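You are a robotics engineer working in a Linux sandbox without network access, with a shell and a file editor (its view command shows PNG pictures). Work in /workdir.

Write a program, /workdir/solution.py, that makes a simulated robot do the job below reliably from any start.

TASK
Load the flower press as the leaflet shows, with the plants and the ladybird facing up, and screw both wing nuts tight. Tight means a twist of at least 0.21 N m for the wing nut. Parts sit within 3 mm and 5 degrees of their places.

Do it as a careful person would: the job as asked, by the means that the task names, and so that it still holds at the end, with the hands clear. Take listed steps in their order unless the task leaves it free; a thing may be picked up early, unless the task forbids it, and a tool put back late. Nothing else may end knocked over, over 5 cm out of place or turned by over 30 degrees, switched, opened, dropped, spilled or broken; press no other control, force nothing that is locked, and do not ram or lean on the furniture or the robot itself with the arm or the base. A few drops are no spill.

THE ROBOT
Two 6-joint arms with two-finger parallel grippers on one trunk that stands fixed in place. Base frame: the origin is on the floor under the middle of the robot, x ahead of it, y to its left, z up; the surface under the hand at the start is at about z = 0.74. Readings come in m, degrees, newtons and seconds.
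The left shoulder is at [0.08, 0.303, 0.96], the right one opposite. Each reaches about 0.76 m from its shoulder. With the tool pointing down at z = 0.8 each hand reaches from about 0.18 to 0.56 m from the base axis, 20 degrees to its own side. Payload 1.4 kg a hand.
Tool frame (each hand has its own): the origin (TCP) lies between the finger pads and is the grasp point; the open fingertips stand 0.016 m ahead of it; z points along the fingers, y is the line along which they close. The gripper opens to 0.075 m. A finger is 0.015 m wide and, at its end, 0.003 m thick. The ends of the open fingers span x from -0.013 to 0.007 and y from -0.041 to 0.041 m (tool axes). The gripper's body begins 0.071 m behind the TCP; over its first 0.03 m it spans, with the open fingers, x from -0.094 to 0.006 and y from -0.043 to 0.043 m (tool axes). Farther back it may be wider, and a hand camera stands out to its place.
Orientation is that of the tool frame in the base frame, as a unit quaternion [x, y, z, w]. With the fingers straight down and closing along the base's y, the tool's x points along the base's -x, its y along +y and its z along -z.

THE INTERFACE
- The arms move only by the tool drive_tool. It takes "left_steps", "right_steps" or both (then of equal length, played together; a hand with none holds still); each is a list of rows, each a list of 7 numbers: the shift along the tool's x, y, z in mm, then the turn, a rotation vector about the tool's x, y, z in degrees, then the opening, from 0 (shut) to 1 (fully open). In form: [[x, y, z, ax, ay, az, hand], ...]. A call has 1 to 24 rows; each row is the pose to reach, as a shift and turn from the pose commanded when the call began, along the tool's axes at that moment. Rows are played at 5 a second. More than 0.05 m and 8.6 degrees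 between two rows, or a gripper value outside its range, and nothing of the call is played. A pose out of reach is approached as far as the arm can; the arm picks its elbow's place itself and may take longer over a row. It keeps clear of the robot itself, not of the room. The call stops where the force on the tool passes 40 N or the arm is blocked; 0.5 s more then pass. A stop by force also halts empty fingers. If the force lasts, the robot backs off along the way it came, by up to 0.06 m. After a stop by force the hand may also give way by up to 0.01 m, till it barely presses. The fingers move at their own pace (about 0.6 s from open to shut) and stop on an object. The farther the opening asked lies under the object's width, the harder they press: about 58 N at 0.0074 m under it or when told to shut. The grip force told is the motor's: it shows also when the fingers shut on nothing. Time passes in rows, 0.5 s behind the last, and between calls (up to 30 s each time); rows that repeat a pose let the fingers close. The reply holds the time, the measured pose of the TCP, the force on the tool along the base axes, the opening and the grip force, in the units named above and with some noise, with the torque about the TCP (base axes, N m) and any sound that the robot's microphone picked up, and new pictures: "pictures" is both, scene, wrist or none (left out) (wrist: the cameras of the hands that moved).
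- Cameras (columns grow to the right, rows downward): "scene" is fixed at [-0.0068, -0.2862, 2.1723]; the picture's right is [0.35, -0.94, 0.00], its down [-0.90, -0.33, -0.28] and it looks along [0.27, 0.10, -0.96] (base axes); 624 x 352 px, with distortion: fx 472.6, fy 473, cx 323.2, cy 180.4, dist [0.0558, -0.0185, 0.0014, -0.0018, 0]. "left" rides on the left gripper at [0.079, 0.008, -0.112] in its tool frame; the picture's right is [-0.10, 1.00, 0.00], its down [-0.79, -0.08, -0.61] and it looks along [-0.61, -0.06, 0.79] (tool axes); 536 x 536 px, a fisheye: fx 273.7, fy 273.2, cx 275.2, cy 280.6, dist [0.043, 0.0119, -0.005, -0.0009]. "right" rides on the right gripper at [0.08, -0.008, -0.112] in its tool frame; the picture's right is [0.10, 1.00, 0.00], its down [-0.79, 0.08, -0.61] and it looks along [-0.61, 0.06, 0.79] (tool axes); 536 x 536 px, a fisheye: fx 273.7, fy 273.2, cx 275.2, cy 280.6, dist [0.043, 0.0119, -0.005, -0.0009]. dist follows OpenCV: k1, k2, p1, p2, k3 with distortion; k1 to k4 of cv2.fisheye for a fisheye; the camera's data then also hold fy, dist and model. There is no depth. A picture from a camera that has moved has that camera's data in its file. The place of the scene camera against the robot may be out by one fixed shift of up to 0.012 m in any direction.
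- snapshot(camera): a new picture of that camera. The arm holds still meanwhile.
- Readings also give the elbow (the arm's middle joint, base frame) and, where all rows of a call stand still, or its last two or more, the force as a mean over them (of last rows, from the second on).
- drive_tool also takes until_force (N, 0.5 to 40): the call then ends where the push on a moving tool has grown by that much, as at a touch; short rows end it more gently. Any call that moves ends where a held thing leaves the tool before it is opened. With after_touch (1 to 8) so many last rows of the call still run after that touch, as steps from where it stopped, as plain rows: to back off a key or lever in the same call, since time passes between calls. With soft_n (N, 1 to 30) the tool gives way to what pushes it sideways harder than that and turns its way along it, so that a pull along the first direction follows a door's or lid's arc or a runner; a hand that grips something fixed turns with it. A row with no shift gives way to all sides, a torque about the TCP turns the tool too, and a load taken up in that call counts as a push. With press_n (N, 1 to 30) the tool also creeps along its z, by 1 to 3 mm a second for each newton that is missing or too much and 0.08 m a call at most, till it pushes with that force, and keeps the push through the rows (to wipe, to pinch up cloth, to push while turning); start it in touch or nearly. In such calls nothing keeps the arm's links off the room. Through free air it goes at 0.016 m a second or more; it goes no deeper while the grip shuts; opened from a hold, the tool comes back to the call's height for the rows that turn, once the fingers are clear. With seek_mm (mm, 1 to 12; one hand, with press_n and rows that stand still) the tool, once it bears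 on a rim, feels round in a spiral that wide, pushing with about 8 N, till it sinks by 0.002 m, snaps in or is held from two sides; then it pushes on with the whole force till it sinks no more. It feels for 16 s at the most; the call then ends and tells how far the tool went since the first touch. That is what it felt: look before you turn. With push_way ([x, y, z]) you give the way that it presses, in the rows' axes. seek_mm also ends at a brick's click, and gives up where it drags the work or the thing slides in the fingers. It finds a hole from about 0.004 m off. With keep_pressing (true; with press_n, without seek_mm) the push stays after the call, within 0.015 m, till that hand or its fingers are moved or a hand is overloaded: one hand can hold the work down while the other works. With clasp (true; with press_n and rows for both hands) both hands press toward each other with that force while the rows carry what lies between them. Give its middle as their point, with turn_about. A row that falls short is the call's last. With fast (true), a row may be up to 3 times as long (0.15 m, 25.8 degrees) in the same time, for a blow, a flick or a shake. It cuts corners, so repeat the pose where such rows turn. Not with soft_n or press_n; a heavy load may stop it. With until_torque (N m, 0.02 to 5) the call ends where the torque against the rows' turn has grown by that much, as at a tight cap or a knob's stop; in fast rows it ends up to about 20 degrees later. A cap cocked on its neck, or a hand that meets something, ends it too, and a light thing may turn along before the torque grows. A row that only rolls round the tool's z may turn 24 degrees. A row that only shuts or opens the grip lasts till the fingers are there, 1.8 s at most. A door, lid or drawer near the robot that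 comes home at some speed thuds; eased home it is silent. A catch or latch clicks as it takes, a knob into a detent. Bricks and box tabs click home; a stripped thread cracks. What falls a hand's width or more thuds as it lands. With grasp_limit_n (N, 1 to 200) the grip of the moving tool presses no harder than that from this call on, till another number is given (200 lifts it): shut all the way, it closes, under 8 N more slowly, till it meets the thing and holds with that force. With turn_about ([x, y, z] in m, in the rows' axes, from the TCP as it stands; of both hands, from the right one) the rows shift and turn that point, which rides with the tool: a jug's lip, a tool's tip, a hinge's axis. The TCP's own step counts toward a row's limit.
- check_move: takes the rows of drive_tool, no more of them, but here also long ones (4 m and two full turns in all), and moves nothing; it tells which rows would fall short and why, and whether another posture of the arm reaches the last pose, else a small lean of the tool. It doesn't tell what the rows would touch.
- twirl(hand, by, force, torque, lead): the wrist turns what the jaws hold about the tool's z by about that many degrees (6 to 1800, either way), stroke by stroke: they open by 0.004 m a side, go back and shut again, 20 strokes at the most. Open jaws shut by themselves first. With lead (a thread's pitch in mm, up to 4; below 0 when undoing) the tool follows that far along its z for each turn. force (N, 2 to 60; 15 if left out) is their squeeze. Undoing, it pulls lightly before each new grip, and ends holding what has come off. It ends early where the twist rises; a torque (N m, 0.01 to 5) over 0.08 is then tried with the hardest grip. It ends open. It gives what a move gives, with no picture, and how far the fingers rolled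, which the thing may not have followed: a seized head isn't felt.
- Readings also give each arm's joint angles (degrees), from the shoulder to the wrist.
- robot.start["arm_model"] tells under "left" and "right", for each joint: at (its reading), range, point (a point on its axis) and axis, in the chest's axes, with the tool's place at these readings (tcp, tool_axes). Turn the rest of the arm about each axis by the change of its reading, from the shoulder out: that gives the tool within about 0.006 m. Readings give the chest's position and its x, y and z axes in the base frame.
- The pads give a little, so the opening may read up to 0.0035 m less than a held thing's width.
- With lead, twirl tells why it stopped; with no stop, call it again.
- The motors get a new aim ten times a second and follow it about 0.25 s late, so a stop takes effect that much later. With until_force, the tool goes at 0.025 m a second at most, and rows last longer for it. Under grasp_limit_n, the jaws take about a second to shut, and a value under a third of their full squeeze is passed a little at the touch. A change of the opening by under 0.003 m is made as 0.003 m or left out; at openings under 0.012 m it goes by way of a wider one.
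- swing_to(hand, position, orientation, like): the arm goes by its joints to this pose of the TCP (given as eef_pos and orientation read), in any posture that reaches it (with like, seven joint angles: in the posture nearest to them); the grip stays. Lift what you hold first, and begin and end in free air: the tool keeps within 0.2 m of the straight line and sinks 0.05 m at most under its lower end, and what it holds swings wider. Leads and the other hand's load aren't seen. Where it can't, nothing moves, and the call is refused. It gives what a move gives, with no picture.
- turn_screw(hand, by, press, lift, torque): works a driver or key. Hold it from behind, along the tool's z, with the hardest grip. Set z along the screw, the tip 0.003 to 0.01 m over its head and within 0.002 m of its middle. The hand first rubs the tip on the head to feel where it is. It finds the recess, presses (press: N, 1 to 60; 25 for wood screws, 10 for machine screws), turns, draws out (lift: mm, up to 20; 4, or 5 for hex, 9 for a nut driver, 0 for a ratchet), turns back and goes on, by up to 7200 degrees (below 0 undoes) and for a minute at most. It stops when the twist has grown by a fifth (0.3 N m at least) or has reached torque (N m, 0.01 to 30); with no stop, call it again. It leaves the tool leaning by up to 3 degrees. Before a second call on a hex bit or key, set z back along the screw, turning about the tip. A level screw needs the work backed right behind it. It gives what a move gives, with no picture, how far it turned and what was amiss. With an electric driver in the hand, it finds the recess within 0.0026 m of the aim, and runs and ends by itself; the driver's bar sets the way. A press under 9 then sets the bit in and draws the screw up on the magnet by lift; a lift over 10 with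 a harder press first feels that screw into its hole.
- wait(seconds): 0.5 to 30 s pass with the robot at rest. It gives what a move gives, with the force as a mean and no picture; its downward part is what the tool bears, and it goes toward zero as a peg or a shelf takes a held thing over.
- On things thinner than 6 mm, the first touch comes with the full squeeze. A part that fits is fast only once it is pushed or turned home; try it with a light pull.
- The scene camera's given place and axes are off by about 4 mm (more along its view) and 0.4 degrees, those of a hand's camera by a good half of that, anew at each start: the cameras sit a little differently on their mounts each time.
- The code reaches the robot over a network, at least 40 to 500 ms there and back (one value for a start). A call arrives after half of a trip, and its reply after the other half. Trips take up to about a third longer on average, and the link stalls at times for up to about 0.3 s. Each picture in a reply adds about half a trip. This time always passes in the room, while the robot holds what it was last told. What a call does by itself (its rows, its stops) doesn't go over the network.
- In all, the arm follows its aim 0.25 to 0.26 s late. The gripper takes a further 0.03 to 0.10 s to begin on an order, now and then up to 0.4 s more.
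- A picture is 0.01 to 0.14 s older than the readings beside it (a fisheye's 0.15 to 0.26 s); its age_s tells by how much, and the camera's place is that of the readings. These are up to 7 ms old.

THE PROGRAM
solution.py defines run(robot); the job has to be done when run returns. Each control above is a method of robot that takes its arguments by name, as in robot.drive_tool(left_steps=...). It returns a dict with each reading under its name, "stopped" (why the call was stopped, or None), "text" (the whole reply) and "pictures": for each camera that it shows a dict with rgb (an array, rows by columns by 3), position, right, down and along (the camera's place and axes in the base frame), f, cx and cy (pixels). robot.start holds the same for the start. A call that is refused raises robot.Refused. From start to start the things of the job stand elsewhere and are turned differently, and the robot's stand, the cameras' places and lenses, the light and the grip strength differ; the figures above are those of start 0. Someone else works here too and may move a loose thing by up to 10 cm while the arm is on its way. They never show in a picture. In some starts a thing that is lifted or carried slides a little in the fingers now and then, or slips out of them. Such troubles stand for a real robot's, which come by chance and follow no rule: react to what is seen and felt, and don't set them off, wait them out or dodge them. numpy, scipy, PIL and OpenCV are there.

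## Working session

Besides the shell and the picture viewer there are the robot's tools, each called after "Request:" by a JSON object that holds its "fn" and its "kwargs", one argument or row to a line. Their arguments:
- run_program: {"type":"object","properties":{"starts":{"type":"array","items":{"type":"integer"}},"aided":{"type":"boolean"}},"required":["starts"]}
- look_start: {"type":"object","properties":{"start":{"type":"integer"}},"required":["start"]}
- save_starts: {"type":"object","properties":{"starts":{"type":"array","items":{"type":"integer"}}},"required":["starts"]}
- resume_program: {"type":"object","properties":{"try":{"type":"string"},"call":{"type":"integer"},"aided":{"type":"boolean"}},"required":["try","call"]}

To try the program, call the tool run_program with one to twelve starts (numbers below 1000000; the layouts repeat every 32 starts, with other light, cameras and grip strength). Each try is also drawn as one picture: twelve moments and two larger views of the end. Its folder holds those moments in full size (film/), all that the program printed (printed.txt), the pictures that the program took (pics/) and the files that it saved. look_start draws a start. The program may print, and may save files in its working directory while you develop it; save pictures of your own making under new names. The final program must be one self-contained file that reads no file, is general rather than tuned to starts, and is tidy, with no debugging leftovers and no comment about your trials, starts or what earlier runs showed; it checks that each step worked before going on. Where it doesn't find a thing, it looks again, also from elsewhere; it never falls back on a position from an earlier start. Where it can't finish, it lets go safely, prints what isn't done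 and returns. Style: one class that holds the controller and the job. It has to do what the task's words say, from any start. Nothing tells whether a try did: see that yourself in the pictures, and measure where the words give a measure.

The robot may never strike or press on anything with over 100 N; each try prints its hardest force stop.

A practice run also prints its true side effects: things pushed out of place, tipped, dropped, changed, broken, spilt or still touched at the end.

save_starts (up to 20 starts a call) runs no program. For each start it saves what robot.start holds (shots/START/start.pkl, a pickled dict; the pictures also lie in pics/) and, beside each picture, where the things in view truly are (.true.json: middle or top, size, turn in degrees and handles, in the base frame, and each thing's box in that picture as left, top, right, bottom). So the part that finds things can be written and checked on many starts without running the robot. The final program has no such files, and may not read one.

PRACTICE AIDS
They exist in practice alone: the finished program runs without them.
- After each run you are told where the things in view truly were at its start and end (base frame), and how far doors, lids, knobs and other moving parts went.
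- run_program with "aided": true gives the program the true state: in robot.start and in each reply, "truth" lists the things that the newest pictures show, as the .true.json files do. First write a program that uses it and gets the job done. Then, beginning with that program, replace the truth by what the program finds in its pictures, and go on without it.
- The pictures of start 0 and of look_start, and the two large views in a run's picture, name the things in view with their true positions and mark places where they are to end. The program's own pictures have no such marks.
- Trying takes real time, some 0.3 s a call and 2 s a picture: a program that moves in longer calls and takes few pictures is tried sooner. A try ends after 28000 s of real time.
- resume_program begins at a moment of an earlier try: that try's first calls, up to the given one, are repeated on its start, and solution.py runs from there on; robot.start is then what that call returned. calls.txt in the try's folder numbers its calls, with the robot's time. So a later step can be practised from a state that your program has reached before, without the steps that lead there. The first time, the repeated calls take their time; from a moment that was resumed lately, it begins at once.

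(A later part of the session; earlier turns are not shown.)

```bash
cd /workdir && cat src/c_control.py src/d_survey.py
```

```text
# What the pictures calibrate: per joint an offset, a sag per N m, a play and a slowly changing rest;
# the camera's mount; the arm's height; then x, y and heading of each slab that lies still.
OFFSET, SAG, PLAY, DRIFT, MOUNT = (slice(6 * k, 6 * k + 6) for k in range(5))
HEIGHT, FIRST_SLAB, SLAB_SLOTS = 30, 31, 10
DRIFT_SIGMA = 0.1
USUAL_TORQUES = gravity_torques(np.array([0.0, 45, 85, 50, 90, 0]))
# How far a joint lands from its aim when it is made to take a small step.
STEP_SCATTER = np.array([0.07, 0.3, 0.25, 0.18, 0.3, 0.2])


class FlowerPress:
    """The right arm's controller and the job that it does."""

    def __init__(self, robot):
        self.robot = robot
        self.reply = robot.start
        self.joints = read_joints(robot.start)
        self.command = forward(self.joints)
        self.grip = 1.0
        self.slack = np.zeros(6)
        # How far each joint stays behind its command, going down and going up.
        self.lag = np.array([[-0.35, -1.5, -0.8, -0.45, -0.7, -0.45], [0.35, 1.0, 0.7, 0.55, 0.7, 0.6]])
        picture = robot.start["pictures"]["right"]
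        axes = Rotation.from_matrix(np.array([picture["right"], picture["down"], picture["along"]]).T)
        self.told_mount = inverse(self.command) @ pose(axes.as_matrix(), picture["position"])
        sigma = np.r_[1, 2.5, 2.5, 3.5, 2, 3.5, 0, 0.15, 0.15, 0.5, 1, 0, 0.1, 0.04, 0.04, 0.06, 0.1, 0.1,
                      [DRIFT_SIGMA] * 6, [0.005] * 3, [0.0015] * 3, 0.002, [0] * 3 * SLAB_SLOTS]
        self.covariance = np.diag(sigma ** 2)
        self.state = np.zeros(len(sigma))
        self.state[SAG] = 0, 0.15, 0.1, 0.3, 0.3, 0
        self.state[PLAY] = -0.1, -0.03, -0.03, -0.03, -0.08, -0.04
        self.grey = np.array([-0.02, -0.02])
        self.view = None
        self.slabs = []
        self.base = None
        self.stack = []
        self.held = None
        self.nuts = []
        self.fitted = {}
        self.rests = []
        self.footprints = []
        self.leaflet_foot = np.inf
        self.turned = 0
        self.facing = 0
        self.adrift = False
        self.stroke_miss = np.zeros(3)

    # ------------------------------------------------------------ where the hand truly is

    def joint_error(self, q, state):
        return (state[OFFSET] + state[SAG] * (gravity_torques(q) - USUAL_TORQUES)
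                + state[PLAY] * self.slack + state[DRIFT])

    def tool(self, q=None, state=None):
        q = self.joints if q is None else q
        state = self.state if state is None else state
        return shift(z=state[HEIGHT]) @ forward(q + self.joint_error(q, state))

    def mount(self, state=None):
        return self.told_mount @ twist((self.state if state is None else state)[MOUNT])

    def camera(self, state=None):
        return self.tool(state=state) @ self.mount(state)

    def joints_for(self, T):
        """The readings at which the tool is truly at T, or None."""
        true = backward(shift(z=-self.state[HEIGHT]) @ T)
        if true is None:
            return None
        return true - self.joint_error(true - self.joint_error(true, self.state), self.state)

    def margin(self, T):
        return joint_margin(self.joints_for(T))

    # ------------------------------------------------------------ moving

    def take_reply(self, reply):
        before = self.joints
        self.reply, self.joints = reply, read_joints(reply)
        moved = self.joints - before
        self.slack = np.clip(self.slack + np.where(abs(moved) > 0.06, moved, 0) / 0.15, -1, 1)
        kept = np.exp(-np.linalg.norm(moved) / 40 - 0.02)
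        self.state[DRIFT] *= kept
        self.covariance[DRIFT] *= kept
        self.covariance[:, DRIFT] *= kept
        self.covariance[DRIFT, DRIFT] += np.eye(6) * DRIFT_SIGMA ** 2 * (1 - kept ** 2)

    def play(self, commands, grip=None, picture=False, **options):
        """Plays commanded tool poses as rows; tells whether they all ran."""
        grips = np.broadcast_to(self.grip if grip is None else grip, len(commands))
        self.grip = float(grips[-1])
        for first in range(0, len(commands), 24):
            part = commands[first:first + 24]
            steps = [untwist(inverse(self.command) @ T) for T in part]
            rows = [[*map(float, 1000 * step[3:]), *map(float, np.degrees(step[:3])), float(opening)]
                    for step, opening in zip(steps, grips[first:])]
            wanted = picture and first + 24 >= len(commands)
            self.take_reply(self.robot.drive_tool(right_steps=rows, pictures="wrist" if wanted else "none", **options))
            self.command = part[-1]
            if self.reply["stopped"]:
                self.command, self.adrift = forward(self.joints), True
                return False
        return True

    def resume_command(self):
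        """After a stop the commanded pose is known only roughly: names it anew, in free air."""
        T = self.command @ shift(z=-0.005)
        try:
            self.take_reply(self.robot.swing_to(hand="right", position=T[:3, 3].tolist(),
                                                orientation=Rotation.from_matrix(T[:3, :3]).as_quat().tolist()))
        except self.robot.Refused:
            return
        self.command, self.adrift = T, bool(self.reply["stopped"])

    def path(self, start, end, step):
        """Joint waypoints: a straight line over short ways, else a swing at evenly changing height."""
        a, b = forward(start)[:3, 3], forward(end)[:3, 3]
        distance = np.linalg.norm(b - a)
        count = int(np.ceil(max(distance / step, abs(end - start).max() / min(5.0, 400 * step), 1)))
        waypoints = []
        for share in np.arange(1, count) / count:
            q = start + share * (end - start)
            T = forward(q)
            axes = slice(0, 3) if distance < 0.15 else slice(2, 3)
            T[axes, 3] = (a + share * (b - a))[axes]
            straight = backward(T)
            waypoints.append(straight if joint_margin(straight) > 0 and abs(straight - q).max() < 30 else q)
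        return waypoints + [end]

    def pressing(self, q, force):
        """How far the commands must lie beyond joint angles q for the fingertips to press down with a force."""
        slope = jacobian(lambda q: transform(forward(q), [-0.005, 0, FINGERTIP])[2:], q, 1e-3)[1][0]
        return -force * np.degrees(slope) / STIFFNESS

    def follow(self, waypoints, rest=3, learn=True, press=0.0, **options):
        """Drives through joint waypoints, each joint's command leading it by what friction and pressing take."""
        steps = np.diff([self.joints, *waypoints], axis=0)
        lean, commands, last = np.zeros(6), [], self.command
        for q, step, force in zip(waypoints, steps, np.broadcast_to(press, len(steps))):
            lean = np.clip(lean + step / 0.08, -1, 1)
            aim = q + self.lag.mean(0) + lean * (self.lag[1] - self.lag[0]) / 2 + (force and self.pressing(q, force))
            aim = np.clip(aim, JOINT_LOW - [0, 0, 4, 0, 0, 0], JOINT_HIGH)
            gap = untwist(inverse(last) @ forward(aim))
            longest_turn = 20 if options.get("fast") else 8.5
            parts = int(max(np.linalg.norm(gap[3:]) / 0.045, np.degrees(np.linalg.norm(gap[:3])) / longest_turn)) + 1
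            commands += [last @ twist(gap * k / parts) for k in range(1, parts + 1)]
            last = commands[-1]
        done = self.play(commands + [last] * rest, **options)
        if done and learn and rest >= 3 and not np.any(press):
            for j in np.flatnonzero((abs(lean) == 1) & (abs(steps[-3:].sum(0)) > 0.4)):
                way = int(lean[j] > 0)
                self.lag[way, j] += 0.25 * np.clip(aim[j] - self.joints[j] - self.lag[way, j], -0.8, 0.8)
        return done

    def move(self, *targets, step=0.025, **options):
        """Moves the tool through true poses, step metres a row."""
        waypoints = [self.joints]
        for T in targets:
            q = self.joints_for(T)
            if joint_margin(q) < 0:
                raise RuntimeError("a place is out of the hand's reach")
            waypoints += self.path(waypoints[-1], q, step)
        return self.follow(waypoints[1:], **options)

    def best_step(self, misfit):
        """The step of the fewest joints that removes a misfit of the tool's pose, and that misfit's size.

        Joints stick and then jump, so each one that moves brings an error of its own.
        """
        error, J = jacobian(lambda q: misfit(self.tool(q)), self.joints, 1e-3)
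        best, cost = np.zeros(6), np.inf
        for chosen in itertools.product((False, True), repeat=6):
            A = J * chosen
            step = -np.linalg.solve(A.T @ A + 0.02 * np.eye(6), A.T @ error)
            expected = ((error + A @ step) ** 2).sum() + ((A * STEP_SCATTER) ** 2).sum() * 0.3 + 0.02 * step @ step
            if any(chosen) and expected < cost and joint_margin(self.joints + step) > 0:
                best, cost = step, expected
        return best, np.linalg.norm(error)

    def settle(self, misfit, tries=8):
        """Nudges the joints until misfit, a vector in units of its tolerances, is under 1."""
        urge = np.zeros(6)
        for _ in range(tries):
            step, size = self.best_step(misfit)
            if size < 1:
                return True
            before = self.joints
            urge = np.where(urge * step > 0, urge, 0)
            self.follow([self.joints + step + urge], learn=False)
            stuck = (step != 0) & (abs(self.joints - before) < 0.3 * abs(step))
            urge = np.where(stuck, urge + 0.2 * np.sign(step), 0)
        return np.linalg.norm(misfit(self.tool())) < 1

    def reach(self, T, across=0.0015, height=0.002, turn=2.0, tries=6, **options):
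        """Moves to a true pose and works off what the friction leaves."""
        def misfit(tool):
            error = untwist(inverse(T) @ tool)
            return np.r_[np.degrees(error[:3]) / turn, (tool[:3, 3] - T[:3, 3]) / [across, across, height]]

        self.move(T, **options)
        return self.settle(misfit, tries)

    def lower_onto(self, T, across=0.0015):
        """Lines up just over T and comes down to it, or as far as the table lets the hand, without pressing."""
        self.reach(shift(z=0.005) @ T, across, 0.002, 3, step=0.005)
        for _ in range(3):
            before = self.tool()[2, 3]
            self.move(T, step=0.002, learn=False)
            if self.tool()[2, 3] < T[2, 3] + 0.0007:
                return
            if self.tool()[2, 3] > before - 0.0003:
                break
        self.follow([self.joints], rest=1)

    def set_grip(self, opening, force=None, rows=4):
        options = {} if force is None else {"grasp_limit_n": force}
        self.play([self.command] * rows, grip=min(1.0, opening / FULL_OPENING), **options)
        return self.reply["right_width"]

    # ------------------------------------------------------------ finding slabs

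    def slab_pose(self, slab, state=None):
        x, y, angle = (self.state if state is None else state)[slab.slot:slab.slot + 3]
        return pose(rot("z", angle) @ slab.lean, (x, y, slab.height))

    def place_slab(self, slab, T, sigma=0.01, turn=6.0):
        """Takes a slab to lie at about T, forgetting what was known of it."""
        if not any(other is slab for other in self.slabs):
            used = [other.slot for other in self.slabs]
            slab.slot = next(k for k in range(FIRST_SLAB, len(self.state), 3) if k not in used)
            self.slabs.append(slab)
        slab.height, slab.lean = T[2, 3], rot("z", -heading(T)) @ T[:3, :3]
        own = slice(slab.slot, slab.slot + 3)
        self.state[own] = T[0, 3], T[1, 3], heading(T)
        self.covariance[own] = 0
        self.covariance[:, own] = 0
        self.covariance[own, own] = np.diag([sigma, sigma, turn]) ** 2

    def forget(self, slab):
        self.slabs = [other for other in self.slabs if other is not slab]

    def expect(self, slab):
        """A slab's expected pose in the camera's frame and that pose's derivative by the state."""
        T = inverse(self.camera()) @ self.slab_pose(slab)
        columns = [*range(FIRST_SLAB), *range(slab.slot, slab.slot + 3)]
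        _, J = jacobian(lambda state: untwist(inverse(self.camera(state) @ T) @ self.slab_pose(slab, state)),
                        self.state, 1e-5, columns)
        return T, J

    def compare(self, slab, fit):
        """How unlikely a fitted pose is for a slab, with the Kalman gain and what it applies to."""
        expected, J = self.expect(slab)
        floor = pose_doubt([0.4, 0.4, 0.05], [1.5e-4, 1.5e-4, 3e-4])
        weight = np.linalg.solve(2 * np.eye(6) + fit.information @ floor, fit.information)
        weight = np.linalg.solve(np.eye(6) + weight @ J @ self.covariance @ J.T, weight)
        error = untwist(inverse(expected) @ fit.pose)
        return error @ weight @ error, self.covariance @ J.T @ weight, error, J

    def absorb(self, slab, fit):
        """Learns from a fit; an unlikely one may mean that the slab was moved. A sheet aslant only takes the pose."""
        if not slab.flat:
            self.place_slab(slab, self.view.camera @ fit.pose, 0.003, 2.0)
            return True
        fit.surprise, gain, error, J = self.compare(slab, fit)
        if fit.surprise > 20 and fit.score > 0.85:
            self.place_slab(slab, self.slab_pose(slab), 0.006, 4.0)
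            fit.surprise, gain, error, J = self.compare(slab, fit)
        if fit.surprise > 40:
            return False
        self.state += gain @ error
        self.covariance -= gain @ J @ self.covariance
        self.covariance = (self.covariance + self.covariance.T) / 2
        self.view.camera = self.camera()
        return True

    def fit_slab(self, kind, T, doubt, reaches, below=0.0):
        """Fits a slab near the pose T in the camera's frame; None where too little of it shows."""
        view, top = self.view, THICKNESS[kind]
        face = face_colour(view, T, top)
        if face is None:
            return None
        colour = face[0] if np.linalg.norm(face[0] - COLOUR[kind]) < COLOUR_SPREAD else np.array(COLOUR[kind])

        def model(eye, fine):
            edges = slab_outline(eye, -below, top, fine, view.focal[0])
            if fine and kind == "base":
                edges += bolt_outline(eye, -HOLE_X, top) + bolt_outline(eye, HOLE_X, top)
            elif fine and not below:
                edges += hole_outlines(top)
            elif below and kind == "ladybird" and self.facing:
                edges = [np.c_[edge[:, :9], np.maximum(edge[:, 9], 1)] for edge in edges] + leaf_outlines(top, self.facing)
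            return edges

        fit = fit_edges(view, T, doubt, model, colour_likeness(view, colour), reaches)
        face = face_colour(view, fit.pose, top)
        if face is None or fit.seen.sum() < 36:
            return None
        inner = fit.seen & (abs(fit.edges[:, 0]) < LENGTH / 2 - 0.005) & (abs(fit.edges[:, 1]) < 0.01)
        fit.inner_score = fit.good[inner].sum() / max(inner.sum(), 14)
        fit.pattern = face[1]
        fit.valid = fit.score > 0.7 and np.linalg.norm(face[0] - COLOUR[kind]) < COLOUR_SPREAD
        return fit

    def measure(self, slab, loosely=False):
        """Fits a slab in the newest picture, starting from where it is expected."""
        T, J = self.expect(slab)
        distance = np.linalg.norm(T[:3, 3])
        if distance > 0.45:
            return None
        doubt = J @ self.covariance @ J.T
        if loosely or not slab.flat:
            doubt += pose_doubt([4, 2, 1], [0.002, 0.002, 0.005])
        pixels = 3 * np.sqrt(doubt[3, 3] + doubt[4, 4] + doubt[2, 2] * 0.007) * self.view.focal[0] / distance
        reaches = [reach for reach in (12, 8, 5) if reach < 2 * pixels] + [3]
        doubt = 4 * doubt + pose_doubt(1.0, 0.001)
        if slab.kind == "base" and self.stack:
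            return self.fit_stack(T, doubt, reaches)
        return self.fit_slab(slab.kind, T, doubt, reaches)

    def stack_height(self):
        return STACK_FOOT + sum(THICKNESS[kind] for kind in self.stack)

    def fit_stack(self, T, doubt, reaches):
        """Fits the loaded press: its top sheet first, then the bolts, on which that sheet has some play."""
        top = self.stack_height()
        lift = shift(z=top - THICKNESS[self.stack[-1]])
        sheet = self.fit_slab(self.stack[-1], T @ lift, doubt, reaches, top - THICKNESS[self.stack[-1]])
        if sheet is None:
            return None
        lever = np.eye(6)
        lever[3, 1], lever[4, 0] = lift[2, 3], -lift[2, 3]
        play = pose_doubt([0.01, 0.01, 0.4], [0.0006, 0.0006, 0.0001])
        information = lever.T @ np.linalg.solve(np.eye(6) + sheet.information @ play, sheet.information) @ lever

        def model(eye, fine):
            return bolt_outline(eye, -HOLE_X, top) + bolt_outline(eye, HOLE_X, top)

        fit = fit_edges(self.view, sheet.pose @ inverse(lift), np.linalg.inv(information + np.linalg.inv(doubt)),
                        model, None, ())
        fit.information = fit.information + information
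        fit.inner_score = fit.good.sum() / max(fit.seen.sum(), 14)
        fit.score, fit.pattern, fit.valid, fit.sheet = sheet.score, sheet.pattern, sheet.valid, sheet
        return fit

    def track(self, slab):
        """Whether the newest picture shows a slab where it is expected; None if that is out of view."""
        fit = slab.fit = self.measure(slab)
        if fit is not None and fit.valid and self.absorb(slab, fit):
            slab.misses = 0
            return True
        slab.misses += fit is not None
        return None if fit is None else False

    def wanted(self, kind):
        """How many slabs of a kind should be lying about."""
        if kind == "base":
            return 1
        return LEAFLET[len(self.stack):].count(kind) - (self.held is not None and self.held.kind == kind)

    def discover(self):
        """Looks in the newest picture for the slabs that aren't known or weren't where they should be."""
        missing = [kind for kind in COLOUR
                   if sum(slab.kind == kind and not slab.misses for slab in self.slabs) < self.wanted(kind)]
        shown = {kind: self.stack[-1] if kind == "base" and self.stack else kind for kind in missing}
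        for target in [None] * bool(missing) + sorted(set(shown.values())):
            for T, colour in slab_candidates(self.view, COLOUR.get(target)):
                kinds = [kind for kind in missing if np.linalg.norm(colour - COLOUR[shown[kind]]) < COLOUR_SPREAD
                         and sum(slab.kind == kind and not slab.misses for slab in self.slabs) < self.wanted(kind)]
                taken = any(slab.seen and np.linalg.norm(self.slab_pose(slab)[:2, 3] - T[:2, 3]) < 0.015
                            for slab in self.slabs)
                if kinds and not taken:
                    self.identify(T, kinds, shown)

    def identify(self, T, kinds, shown):
        """Tells by pattern and by holes or bolts which slab lies at T, and starts tracking it."""
        slab = SimpleNamespace(kind=None, flat=True, seen=True, misses=0)
        options = []
        for kind in kinds:
            slab.kind = kind
            self.place_slab(slab, shift(z=0 if kind == "base" else REST_HEIGHT) @ T, 0.004, 3.0)
            fit = self.measure(slab, loosely=kind != "base")
            if fit is None or not fit.valid or fit.score < 0.8 or fit.inner_score < 0.6:
                continue
            if shown[kind] in ("daisy", "fern") or (shown[kind] == "ladybird") == (fit.pattern > 0.05):
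                options.append((fit.score + fit.inner_score + 0.2 * (kind == "base" and bool(self.stack)), kind, fit))
        if not options:
            self.forget(slab)
            return
        _, slab.kind, slab.fit = max(options, key=lambda option: option[0])
        found = self.view.camera @ slab.fit.pose
        if slab.kind == "base" and self.base is not None and found[:2, 0] @ self.base.along < 0:
            self.forget(slab)
            self.identify(T @ pose(rot("z", 180)), ["base"], shown)
            return
        surprises = {}
        for height in (0,) if slab.kind == "base" else (REST_HEIGHT, 0):
            self.place_slab(slab, pose(rot("z", heading(found)), (*found[:2, 3], TABLE + height)), 0.03)
            surprises[height] = self.compare(slab, slab.fit)[0] + 3 * (height == 0 and slab.kind != "base")
        height = min(surprises, key=surprises.get)
        self.place_slab(slab, pose(rot("z", heading(found)), (*found[:2, 3], TABLE + height)), 0.03)
        slab.flat = surprises[height] < 30
        others = [other for other in self.slabs if other is not slab and other.kind == slab.kind]
        twin = any(other.seen and np.linalg.norm(self.slab_pose(other)[:2, 3] - found[:2, 3]) < 0.015 for other in others)
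        if twin or not slab.flat and (slab.kind == "base" or not -0.004 < found[2, 3] - TABLE < 0.05 or tilt(found) > 40):
            self.forget(slab)
            return
        self.absorb(slab, slab.fit)
        if len(others) >= self.wanted(slab.kind):
            self.forget(max(others, key=lambda other: other.misses))
        if slab.kind == "base":
            self.base, slab.along = slab, found[:2, 0]

    def look(self, search=False):
        """Takes a picture, once the arm is at rest, and measures all that it shows."""
        self.play([self.command] * 2, picture=True)
        self.study(search)

    def study(self, search):
        self.take_view()
        for slab in sorted(self.slabs, key=lambda slab: np.linalg.norm(self.expect(slab)[0][:3, 3])):
            slab.seen = self.track(slab)
        for nut in self.fitted.values():
            if nut.seen:
                found = self.view.camera @ nut.fit.pose
                nut.pose = pose(rot("z", heading(found)), found[:3, 3])
        if search:
            self.discover()
            self.spot_nuts()

    def take_view(self):
        """Prepares the newest picture, and measures and hides what is in the hand or on the bolts."""
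        self.view = view = make_view(self.reply["pictures"]["right"], self.mount(), self.reply["right_width"])
        view.camera = self.camera()
        view.grey = self.grey
        mark_brass(view)
        if self.held is not None:
            self.measure_held_nut() if self.held.kind == "nut" else self.measure_held_sheet()
        for nut in self.fitted.values():
            self.measure_fitted_nut(nut)
        view.grey = self.grey = table_grey(view, self.grey)

    def measure_held_sheet(self):
        """Measures how the sheet in the hand lies before the camera, and hides what it covers."""
        sheet = self.held
        fit = self.fit_slab(sheet.kind, sheet.in_camera, pose_doubt(4.0, 0.005), (12, 8, 5, 3))
        sheet.fit = fit
        sheet.seen = fit is not None and fit.valid
        if sheet.seen:
            sheet.in_camera = fit.pose
        corners = [(x * LENGTH / 2, y * WIDTH / 2, z) for x in (-1, 1) for y in (-1, 1) for z in (0, THICKNESS[sheet.kind])]
        hide(self.view, transform(sheet.in_camera, corners), 3)

    def watch_pose(self, point, distance, turn=0.0, lean=0.0):
        """A reachable tool pose from which a point shows well clear of the fingers, or None."""
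        sight = transform(self.mount(), distance * rot("x", 22)[:, 2])
        for extra, swing in itertools.product((0, 10, 20, 30, 40), (0, 30, -30)):
            R = rot("z", bearing(point) + turn + swing) @ rot("y", -lean - extra) @ DOWN
            T = pose(R, np.asarray(point) - R @ sight)
            if self.margin(T) > 6 and T[2, 3] > TABLE + 0.08:
                return T
        return None

    def park_left_hand(self):
        if self.reply["left_eef_pos"][1] < 0.3:
            self.take_reply(self.robot.swing_to(hand="left", position=[0.3, 0.36, 0.98], orientation=[0, 1, 0, 0]))

    def watch(self, x, y, distance=0.3, turn=0.0, lean=0.0):
        T = self.watch_pose((x, y, TABLE), distance, turn, lean)
        if T is not None:
            self.travel(T)
            self.look(search=True)

    def search(self, found, near=None):
        """Looks near a place from several sides, then all over the table, until found() gives something."""
        views = [] if near is None else [(*near, 0.24, 0, 0), (*near, 0.28, 60, 0), (*near, 0.28, -60, 0)]
        closer = [(x, y, 0.24, turn, 0) for x, turn in ((0.3, 0), (0.45, 40), (0.6, -20)) for y in (-0.55, -0.3, -0.05)]
        for view in (*views, *SURVEY, *closer):
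            if found():
                break
            self.watch(*view)
        return found()

    def survey(self):
        """Finds the parts, and from them the racks, the table's sure extent and the leaflet behind it all."""
        def all_slabs():
            return all(sum(slab.kind == kind for slab in self.slabs) >= self.wanted(kind) for kind in COLOUR)

        for view in SURVEY[:4]:
            self.watch(*view)
        self.search(lambda: all_slabs() and sum(nut.sure for nut in self.nuts) >= 2)
        self.find_slabs("base")
        self.rests = [self.slab_pose(slab) for slab in self.slabs if slab.height > TABLE + REST_HEIGHT / 2]
        self.footprints = np.concatenate([transform(self.slab_pose(slab), slab_points(2)) for slab in self.slabs]
                                         + [transform(nut.pose, NUT_POINTS) for nut in self.nuts if nut.sure])[:, :2]
        self.leaflet_foot = self.footprints[:, 0].max() + 0.03

    def on_table(self, point, room):
        """Whether a point lies so far within the ring of the parts' first places, and so surely on the table."""
        hull = cv2.convexHull(np.float32(self.footprints))
        return cv2.pointPolygonTest(hull, (float(point[0]), float(point[1])), True) > room

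    def find_press(self, turn=0.0):
        """Looks at the press from close by, and searches for it if it isn't there."""
        near = self.slab_pose(self.base)[:2, 3]
        self.watch(*near, 0.2, turn)
        if not self.search(lambda: self.base.seen, near):
            raise RuntimeError("the press can't be found")

    def find_slabs(self, kind, near=None):
        slabs = self.search(lambda: [slab for slab in self.slabs if slab.kind == kind and slab.misses < 2], near)
        if not slabs:
            raise RuntimeError("the %s can't be found" % NAMES[kind])
        return slabs
```

```bash
cd /workdir && cat src/e_sheets.py
```

```text
    # ------------------------------------------------------------ keeping clear

    def obstacles(self, spare=None):
        """Boxes round all that stands on the table, but for one thing."""
        boxes = []
        for slab in self.slabs:
            T = self.slab_pose(slab)
            if slab is spare:
                continue
            if slab is not self.base:
                boxes.append((T, LENGTH / 2, WIDTH / 2, slab.height + THICKNESS[slab.kind]))
                continue
            boxes.append((T, LENGTH / 2, WIDTH / 2, TABLE + self.stack_height()))
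            for side in (-1, 1):
                radius, top = (WING_SPAN / 2, BOLT_TOP + 0.012) if side in self.fitted else (0.005, BOLT_TOP)
                boxes.append((T @ shift(side * HOLE_X), radius, radius, TABLE + top))
        for T in self.rests:
            boxes += [(T @ shift(x), 0.005, 0.045, TABLE + REST_HEIGHT) for x in (-0.048, 0.048)]
            boxes.append((T, 0.048, 0.045, TABLE + 0.004))
        for nut in self.nuts:
            if nut is not spare:
                middle = transform(nut.pose, NUT_MIDDLE)
                boxes.append((pose(rot("z", heading(nut.pose)), (*middle[:2], 0)), WING_SPAN / 2, 0.01, middle[2] + 0.009))
        return boxes

    def clearance(self, T, opening, boxes):
        """How much room the hand has left, after an allowance that grows away from the fingertips."""
        local = hand_points(opening)
        points = transform(T, local)
        room = points[:, 2] - TABLE
        room = np.minimum(room, self.leaflet_foot + 0.65 * room - points[:, 0])
        for box in boxes:
            if np.linalg.norm(box[0][:2, 3] - T[:2, 3]) < 0.28:
                room = np.minimum(room, box_distance(box, points))
        return (room - 0.0005 - 0.06 * (FINGERTIP - local[:, 2])).min()

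    def raised(self, T, height):
        """T lifted by height and, where the arm can't reach that, drawn toward the robot as well."""
        inward = ARM_FOOT - T[:3, 3]
        inward = inward * [1, 1, 0] / np.hypot(*inward[:2])
        for share in np.arange(0, 2, 0.125):
            lifted = shift(*(height * (share * inward + [0, 0, 1]))) @ T
            if self.margin(lifted) > 1:
                break
        return lifted

    def travel(self, T, height=0.085, **options):
        """Goes to T with the TCP at least so high over the table on the way."""
        here = self.tool()
        stops = [self.raised(P, TABLE + height - P[2, 3]) for P in (here, T) if P[2, 3] < TABLE + height - 0.005]
        stops = [P for P in stops if self.margin(P) > 0]
        if self.adrift:
            if here[2, 3] < TABLE + height - 0.005 and stops:
                self.move(stops.pop(0), learn=False)
            self.resume_command()
        return self.move(*stops, T, rest=4, **options)

    def let_go(self, opening, height=0.03):
        self.set_grip(opening)
        self.held = None
        self.move(self.raised(self.tool(), height), step=0.008, rest=4)

    # ------------------------------------------------------------ sheets

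    @staticmethod
    def sheet_grips(depth, rolls):
        """Tool poses in a sheet's frame that pinch its long edges, the plainest first, each with a cost."""
        grips = []
        for flip, along, pitch, roll in itertools.product((0, 180), (0, -0.015, 0.015, -0.03, 0.03),
                                                          (0, -10, 10, -20, 20, -30), rolls):
            R = rot("z", flip) @ rot("x", roll) @ rot("y", pitch) @ DOWN
            tips = np.array([(x, y, FINGERTIP) for x in (0.001, -0.008) for y in (-0.027, 0.027)]) @ R.T
            position = np.array([along, 0, -depth - abs(roll) * 0.0005]) - [*tips[:, :2].mean(0), tips[:, 2].min()]
            grips.append((abs(along) / 0.015 + abs(pitch) / 10 + abs(roll) / 2, pose(R, position)))
        return sorted(grips, key=lambda grip: grip[0])

    def over_press(self, in_sheet, turned, height, aside=0.0):
        """The tool pose that holds a sheet level over the press."""
        return self.slab_pose(self.base) @ pose(rot("z", turned), (0, aside, height)) @ in_sheet

    def plan_sheet(self, sheet, T):
        """The best grip on a sheet at T that also serves at the press, and which way round it goes on."""
        boxes, best, lowest = self.obstacles(sheet), None, np.inf
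        under = T[2, 3] - TABLE - abs(T[2, 1]) * WIDTH / 2
        rolls = (0, -4, 4, -8, 8) if under > 0.01 and sheet.kind != "ladybird" else (0,)
        for cost, grip in self.sheet_grips(min(0.005 if sheet.kind != "ladybird" else 0.002, under - 0.0002), rolls):
            if cost >= lowest:
                break
            pick = T @ grip
            margin = min(self.margin(pick), self.margin(shift(z=0.015) @ pick) + 2)
            if margin < 4 or self.clearance(shift(z=0.002) @ pick, SHEET_OPENING, boxes) < 0:
                continue
            for turned in (0, 180):
                placing = min(self.margin(self.over_press(grip, turned, z)) for z in (0.015, BOLT_TOP + 0.02))
                strain = cost + max(0, 12 - margin) / 4 + max(0, 15 - placing) / 3
                total = strain + 8 * (sheet.kind != "card" and turned != self.turned)
                if placing > 4 and total < lowest:
                    best, lowest = SimpleNamespace(grip=grip, turned=turned, strain=strain), total
        return best

    def choose_way_round(self):
        """Picks the way round in which all the printed sheets can best go on, so that they lie alike."""
        costs = {0: 0.0, 180: 0.0}
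        for self.turned, sheet in itertools.product(costs, self.slabs):
            if sheet.kind in ("daisy", "fern", "ladybird"):
                T = self.slab_pose(sheet)
                inward = (ARM_FOOT - T[:3, 3]) * [1, 1, 0]
                plan = self.plan_sheet(sheet, shift(*inward * max(0, 1 - 0.52 / np.linalg.norm(inward))) @ T)
                costs[self.turned] += 0 if plan is None else plan.strain + 8 * (plan.turned != self.turned)
        self.turned = min(costs, key=costs.get)

    def slide_room(self, sheet, T, way):
        """How far a sheet at T can slide along a way without meeting anything or leaving its rack."""
        boxes, outline = self.obstacles(sheet), slab_points(17, 0.004) + [0, 0, 0.001]
        rails = [(a[:2, 3] + b[:2, 3]) / 2 for a in self.rests for b in self.rests
                 if np.linalg.norm(a[:2, 3] - b[:2, 3]) < 0.1]

        def overlap(length):
            points = transform(shift(*length * way) @ T, outline)
            return sum((box_distance(box, points) < 0).sum() for box in boxes)

        def borne(length):
            middle = (T[:3, 3] + length * way)[:2]
            if T[2, 3] < TABLE + REST_HEIGHT / 2:
                return self.on_table(middle, 0)
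            return any(np.linalg.norm(middle - rail) < 0.026 for rail in rails)

        length = 0.0
        while length < 0.2 and borne(length + 0.005) and overlap(length + 0.005) <= overlap(length):
            length += 0.005
        return length

    def plan_push(self, sheet, T, way, length):
        """Where the fingertips begin and end to push a sheet by its edge, and their opening; or None.

        Two fingers keep the sheet straight. Shut ones reach farther, and do for a short way.
        """
        top = T[2, 3] + THICKNESS[sheet.kind]
        edge = T[:3, 3] - way * (abs(way @ T[:3, :2]) @ [LENGTH / 2, WIDTH / 2])
        aside = np.cross([0, 0, 1], way)
        behind = np.degrees(np.arctan2(-way[1], -way[0]))
        opening = 0.045 if abs(way @ T[:3, 1]) > 0.5 else 0.03
        options = [(opening, length, rot("z", behind + flip) @ rot("y", -lean))
                   for lean in range(0, 50, 5) for flip in (0, 180)]
        options += [(0.0, min(length, 0.06), rot("z", bearing(edge)) @ rot("y", -lean) @ rot("z", turn))
                    for lean in range(0, 65, 5) for turn in (0, 45, -45, 75, -75, 90, -90, 105, -105)]
        others, boxes = self.obstacles(sheet), self.obstacles()
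        for opening, length, R in options:
            points = hand_points(opening, 25) @ (R @ DOWN).T
            height = max(top - 0.008, TABLE + 0.0005) - points[:, 2].min()
            low = points[points[:, 2] + height < top]
            touch = edge - way * (low @ way).max() - aside * (low @ aside).mean()
            start, end = (pose(R @ DOWN, (*(touch + along * way)[:2], height)) for along in (-0.008, length))
            if (min(self.margin(start), self.margin(end), self.margin(shift(z=0.018) @ start) + 3) > 5
                    and self.clearance(shift(z=0.002) @ start, opening, boxes) > 0
                    and all(self.clearance(shift(*share * length * way + [0, 0, 0.002]) @ start, opening, others) > 0
                            for share in (0.3, 0.6, 1.05))):
                return SimpleNamespace(start=start, end=end, opening=opening)
        return None

    def plan_slide(self, sheet):
        """The shortest push that brings a sheet where it can be pinched well, else the one that helps most."""
        T = self.slab_pose(sheet)
        on_rest = sheet.flat and sheet.height > TABLE + REST_HEIGHT / 2
        T = pose(rot("z", heading(T)), (*T[:2, 3], sheet.height if on_rest else TABLE))
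        options = []
        for way in (T[:3, 1], -T[:3, 1]) if on_rest else (T[:3, 1], -T[:3, 1], T[:3, 0], -T[:3, 0]):
            room = self.slide_room(sheet, T, way)
            for length in np.unique(np.minimum(np.arange(0.025, 0.2, 0.015), room)) if room > 0.012 else ():
                plan = self.plan_sheet(sheet, shift(*way * (length - 0.008)) @ T)
                astray = abs(np.hypot(*(T[:3, 3] + length * way - ARM_FOOT)[:2]) - 0.4)
                options.append(((20 + 100 * astray if plan is None else plan.strain) + 40 * length, way, length))
                if plan is not None and plan.strain < 2.5:
                    break
        for _, way, length in sorted(options, key=lambda option: option[0])[:8]:
            push = self.plan_push(sheet, T, way, length)
            if push is not None:
                return push
        return None

    def slide_sheet(self, sheet, push):
        planned = self.slab_pose(sheet)
        self.travel(self.raised(push.start, 0.03), grip=push.opening / FULL_OPENING)
        self.look()
        moved = self.slab_pose(sheet)[:3, 3] - planned[:3, 3]
        start, end = shift(*moved[:2]) @ push.start, shift(*moved[:2]) @ push.end
        if sheet.seen is not False and np.linalg.norm(moved) < 0.01 and self.margin(start) > 1:
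            self.reach(self.raised(start, 0.016), 0.003, 0.003, 3, step=0.008)
            self.reach(start, 0.003, 0.0015, 3, 3, step=0.005)
            self.move(end, step=0.005, learn=False)
            self.move(shift(*0.005 * (start - end)[:3, 3] / np.linalg.norm((start - end)[:3, 3])) @ end,
                      self.raised(end, 0.03), step=0.006, rest=0)
        self.forget(sheet)
        self.watch(*(planned + end - start)[:2, 3], 0.22)

    def pick_sheet(self, sheet, plan):
        """Pinches a sheet by its long edges and lifts it; tells whether it is in the hand."""
        planned = self.slab_pose(sheet)
        self.travel(self.raised(planned @ plan.grip, 0.035), grip=SHEET_OPENING / FULL_OPENING)
        self.look()
        if not sheet.seen or self.margin(self.slab_pose(sheet) @ plan.grip) < 1:
            return False
        grasp = self.slab_pose(sheet) @ plan.grip
        self.reach(self.raised(grasp, 0.016), 0.003, 0.004, 3, step=0.008)
        self.reach(grasp, 0.002, 0.0015, 2, step=0.005)
        width = self.set_grip(0, SHEET_SQUEEZE, 7)
        if abs(width - WIDTH) > 0.004:
            self.set_grip(SHEET_OPENING)
            self.move(self.raised(grasp, 0.04), step=0.01)
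            return False
        sheet.in_camera = inverse(self.camera()) @ self.slab_pose(sheet)
        self.held = sheet
        self.forget(sheet)
        self.move(self.raised(self.tool(), 0.03), step=0.006, rest=0)
        return True

    def holds_sheet(self):
        return abs(self.reply["right_width"] - WIDTH) < 0.005 and self.held.seen

    def sight_press(self, sheet, turned):
        """Measures the press past the held sheet, from farther and farther off if it isn't where it was."""
        in_sheet = inverse(self.mount() @ sheet.in_camera)
        for aside, height in ((0.06, 0.018), (0.07, 0.06), (0.13, 0.11), (0.2, 0.16)):
            views = [self.raised(self.over_press(in_sheet, turned, BOLT_TOP + 0.018, side * aside), height - 0.018)
                     for side in (-1, 1)]
            views.sort(key=lambda T: np.linalg.norm(T[:3, 3] - self.tool()[:3, 3]) - min(self.margin(T), 10))
            for T in views:
                if self.margin(T) < 1:
                    continue
                base = self.base
                self.travel(T)
                self.look(search=True)
                if not self.holds_sheet():
                    return False
                if self.base.seen:
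                    return self.base is base or self.sight_press(sheet, turned)
        return False

    def thread_sheet(self, sheet, turned):
        """Lowers the held sheet over both bolts; tells whether they came through its holes."""
        holes = np.array([(-HOLE_X, 0, 0), (HOLE_X, 0, 0)])

        def target(height):
            return self.over_press(inverse(self.mount() @ sheet.in_camera), turned, height)

        def offsets(tool, height):
            held = self.mount() @ sheet.in_camera
            return transform(tool @ held, holes) - transform(target(height) @ held, holes)

        def misfit(height):
            return lambda tool: np.r_[((offsets(tool, height) - nudge) / [0.0009, 0.0009, 0.004]).ravel(),
                                      (tool @ self.mount() @ sheet.in_camera)[2, 1] / 0.05]

        for attempt in range(8):
            nudge = 0.0011 * (attempt > 1) * np.array([np.cos(2.4 * attempt), np.sin(2.4 * attempt), 0])
            if not self.sight_press(sheet, turned):
                return False
            self.move(target(BOLT_TOP + 0.014), shift(*nudge) @ target(BOLT_TOP + 0.005), step=0.006)
            self.look()
            if not self.holds_sheet():
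                return False
            self.settle(misfit(BOLT_TOP + 0.004))
            for depth in (-0.001, 0.002, 0.005, 0.008):
                self.move(shift(*nudge) @ target(BOLT_TOP - depth), step=0.001, learn=False)
                if depth < 0:
                    self.settle(misfit(BOLT_TOP - depth), 2)
                if offsets(self.tool(), BOLT_TOP)[:, 2].max() < -0.004:
                    below = -transform(inverse(self.mount() @ sheet.in_camera), hand_points(WIDTH))[:, 2].min()
                    self.move(target(self.stack_height() + below + 0.0005), step=0.003, learn=False)
                    return True
            self.move(target(BOLT_TOP + 0.015), step=0.004)
        return False

    def sits_on_press(self, kind):
        """Looks whether the press now has this sheet on top, flat and on both bolts."""
        self.stack.append(kind)
        self.place_slab(self.base, self.slab_pose(self.base), 0.003, 2.0)
        self.look()
        for turn in (0, 60):
            if self.base.seen and self.base.fit.inner_score > 0.5:
                return True
            self.watch(*self.slab_pose(self.base)[:2, 3], 0.2, turn)
        if self.base.seen:
            return True
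        self.stack.pop()
        return False

    def load_sheet(self, kind):
        near, failed_picks = None, 0
        for _ in range(14):
            sheet = min(self.find_slabs(kind, near), key=lambda slab: self.slab_pose(slab)[1, 3])
            near = self.slab_pose(sheet)[:2, 3]
            plan = self.plan_sheet(sheet, self.slab_pose(sheet))
            if plan is None or plan.strain > 7 or failed_picks > 1:
                push = self.plan_slide(sheet)
                if push is not None:
                    self.slide_sheet(sheet, push)
                    failed_picks = 0
                    continue
                if plan is None:
                    raise RuntimeError("the %s can't be got at" % NAMES[kind])
            if not self.pick_sheet(sheet, plan):
                failed_picks += bool(sheet.seen)
                self.forget(sheet)
                continue
            threaded = self.thread_sheet(sheet, plan.turned)
            near = self.tool()[:2, 3]
            if not threaded and self.holds_sheet():
                raise RuntimeError("the %s doesn't go onto the bolts" % NAMES[kind])
            self.let_go(0.063, 0.04)
            if np.linalg.norm(near - self.slab_pose(self.base)[:2, 3]) < 0.045 and self.sits_on_press(kind):
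                return
        raise RuntimeError("the %s couldn't be loaded" % NAMES[kind])

    def read_facing(self):
        """Finds which way the ladybird looks, so that the leaves round it can serve as marks."""
        scores = {-1: 0.0, 1: 0.0}
        for turn in (0, 40):
            self.find_press(turn)
            for self.facing in scores:
                fit = self.measure(self.base)
                scores[self.facing] += 0 if fit is None else fit.score
            self.facing = 0
        self.facing = max(scores, key=scores.get)
```

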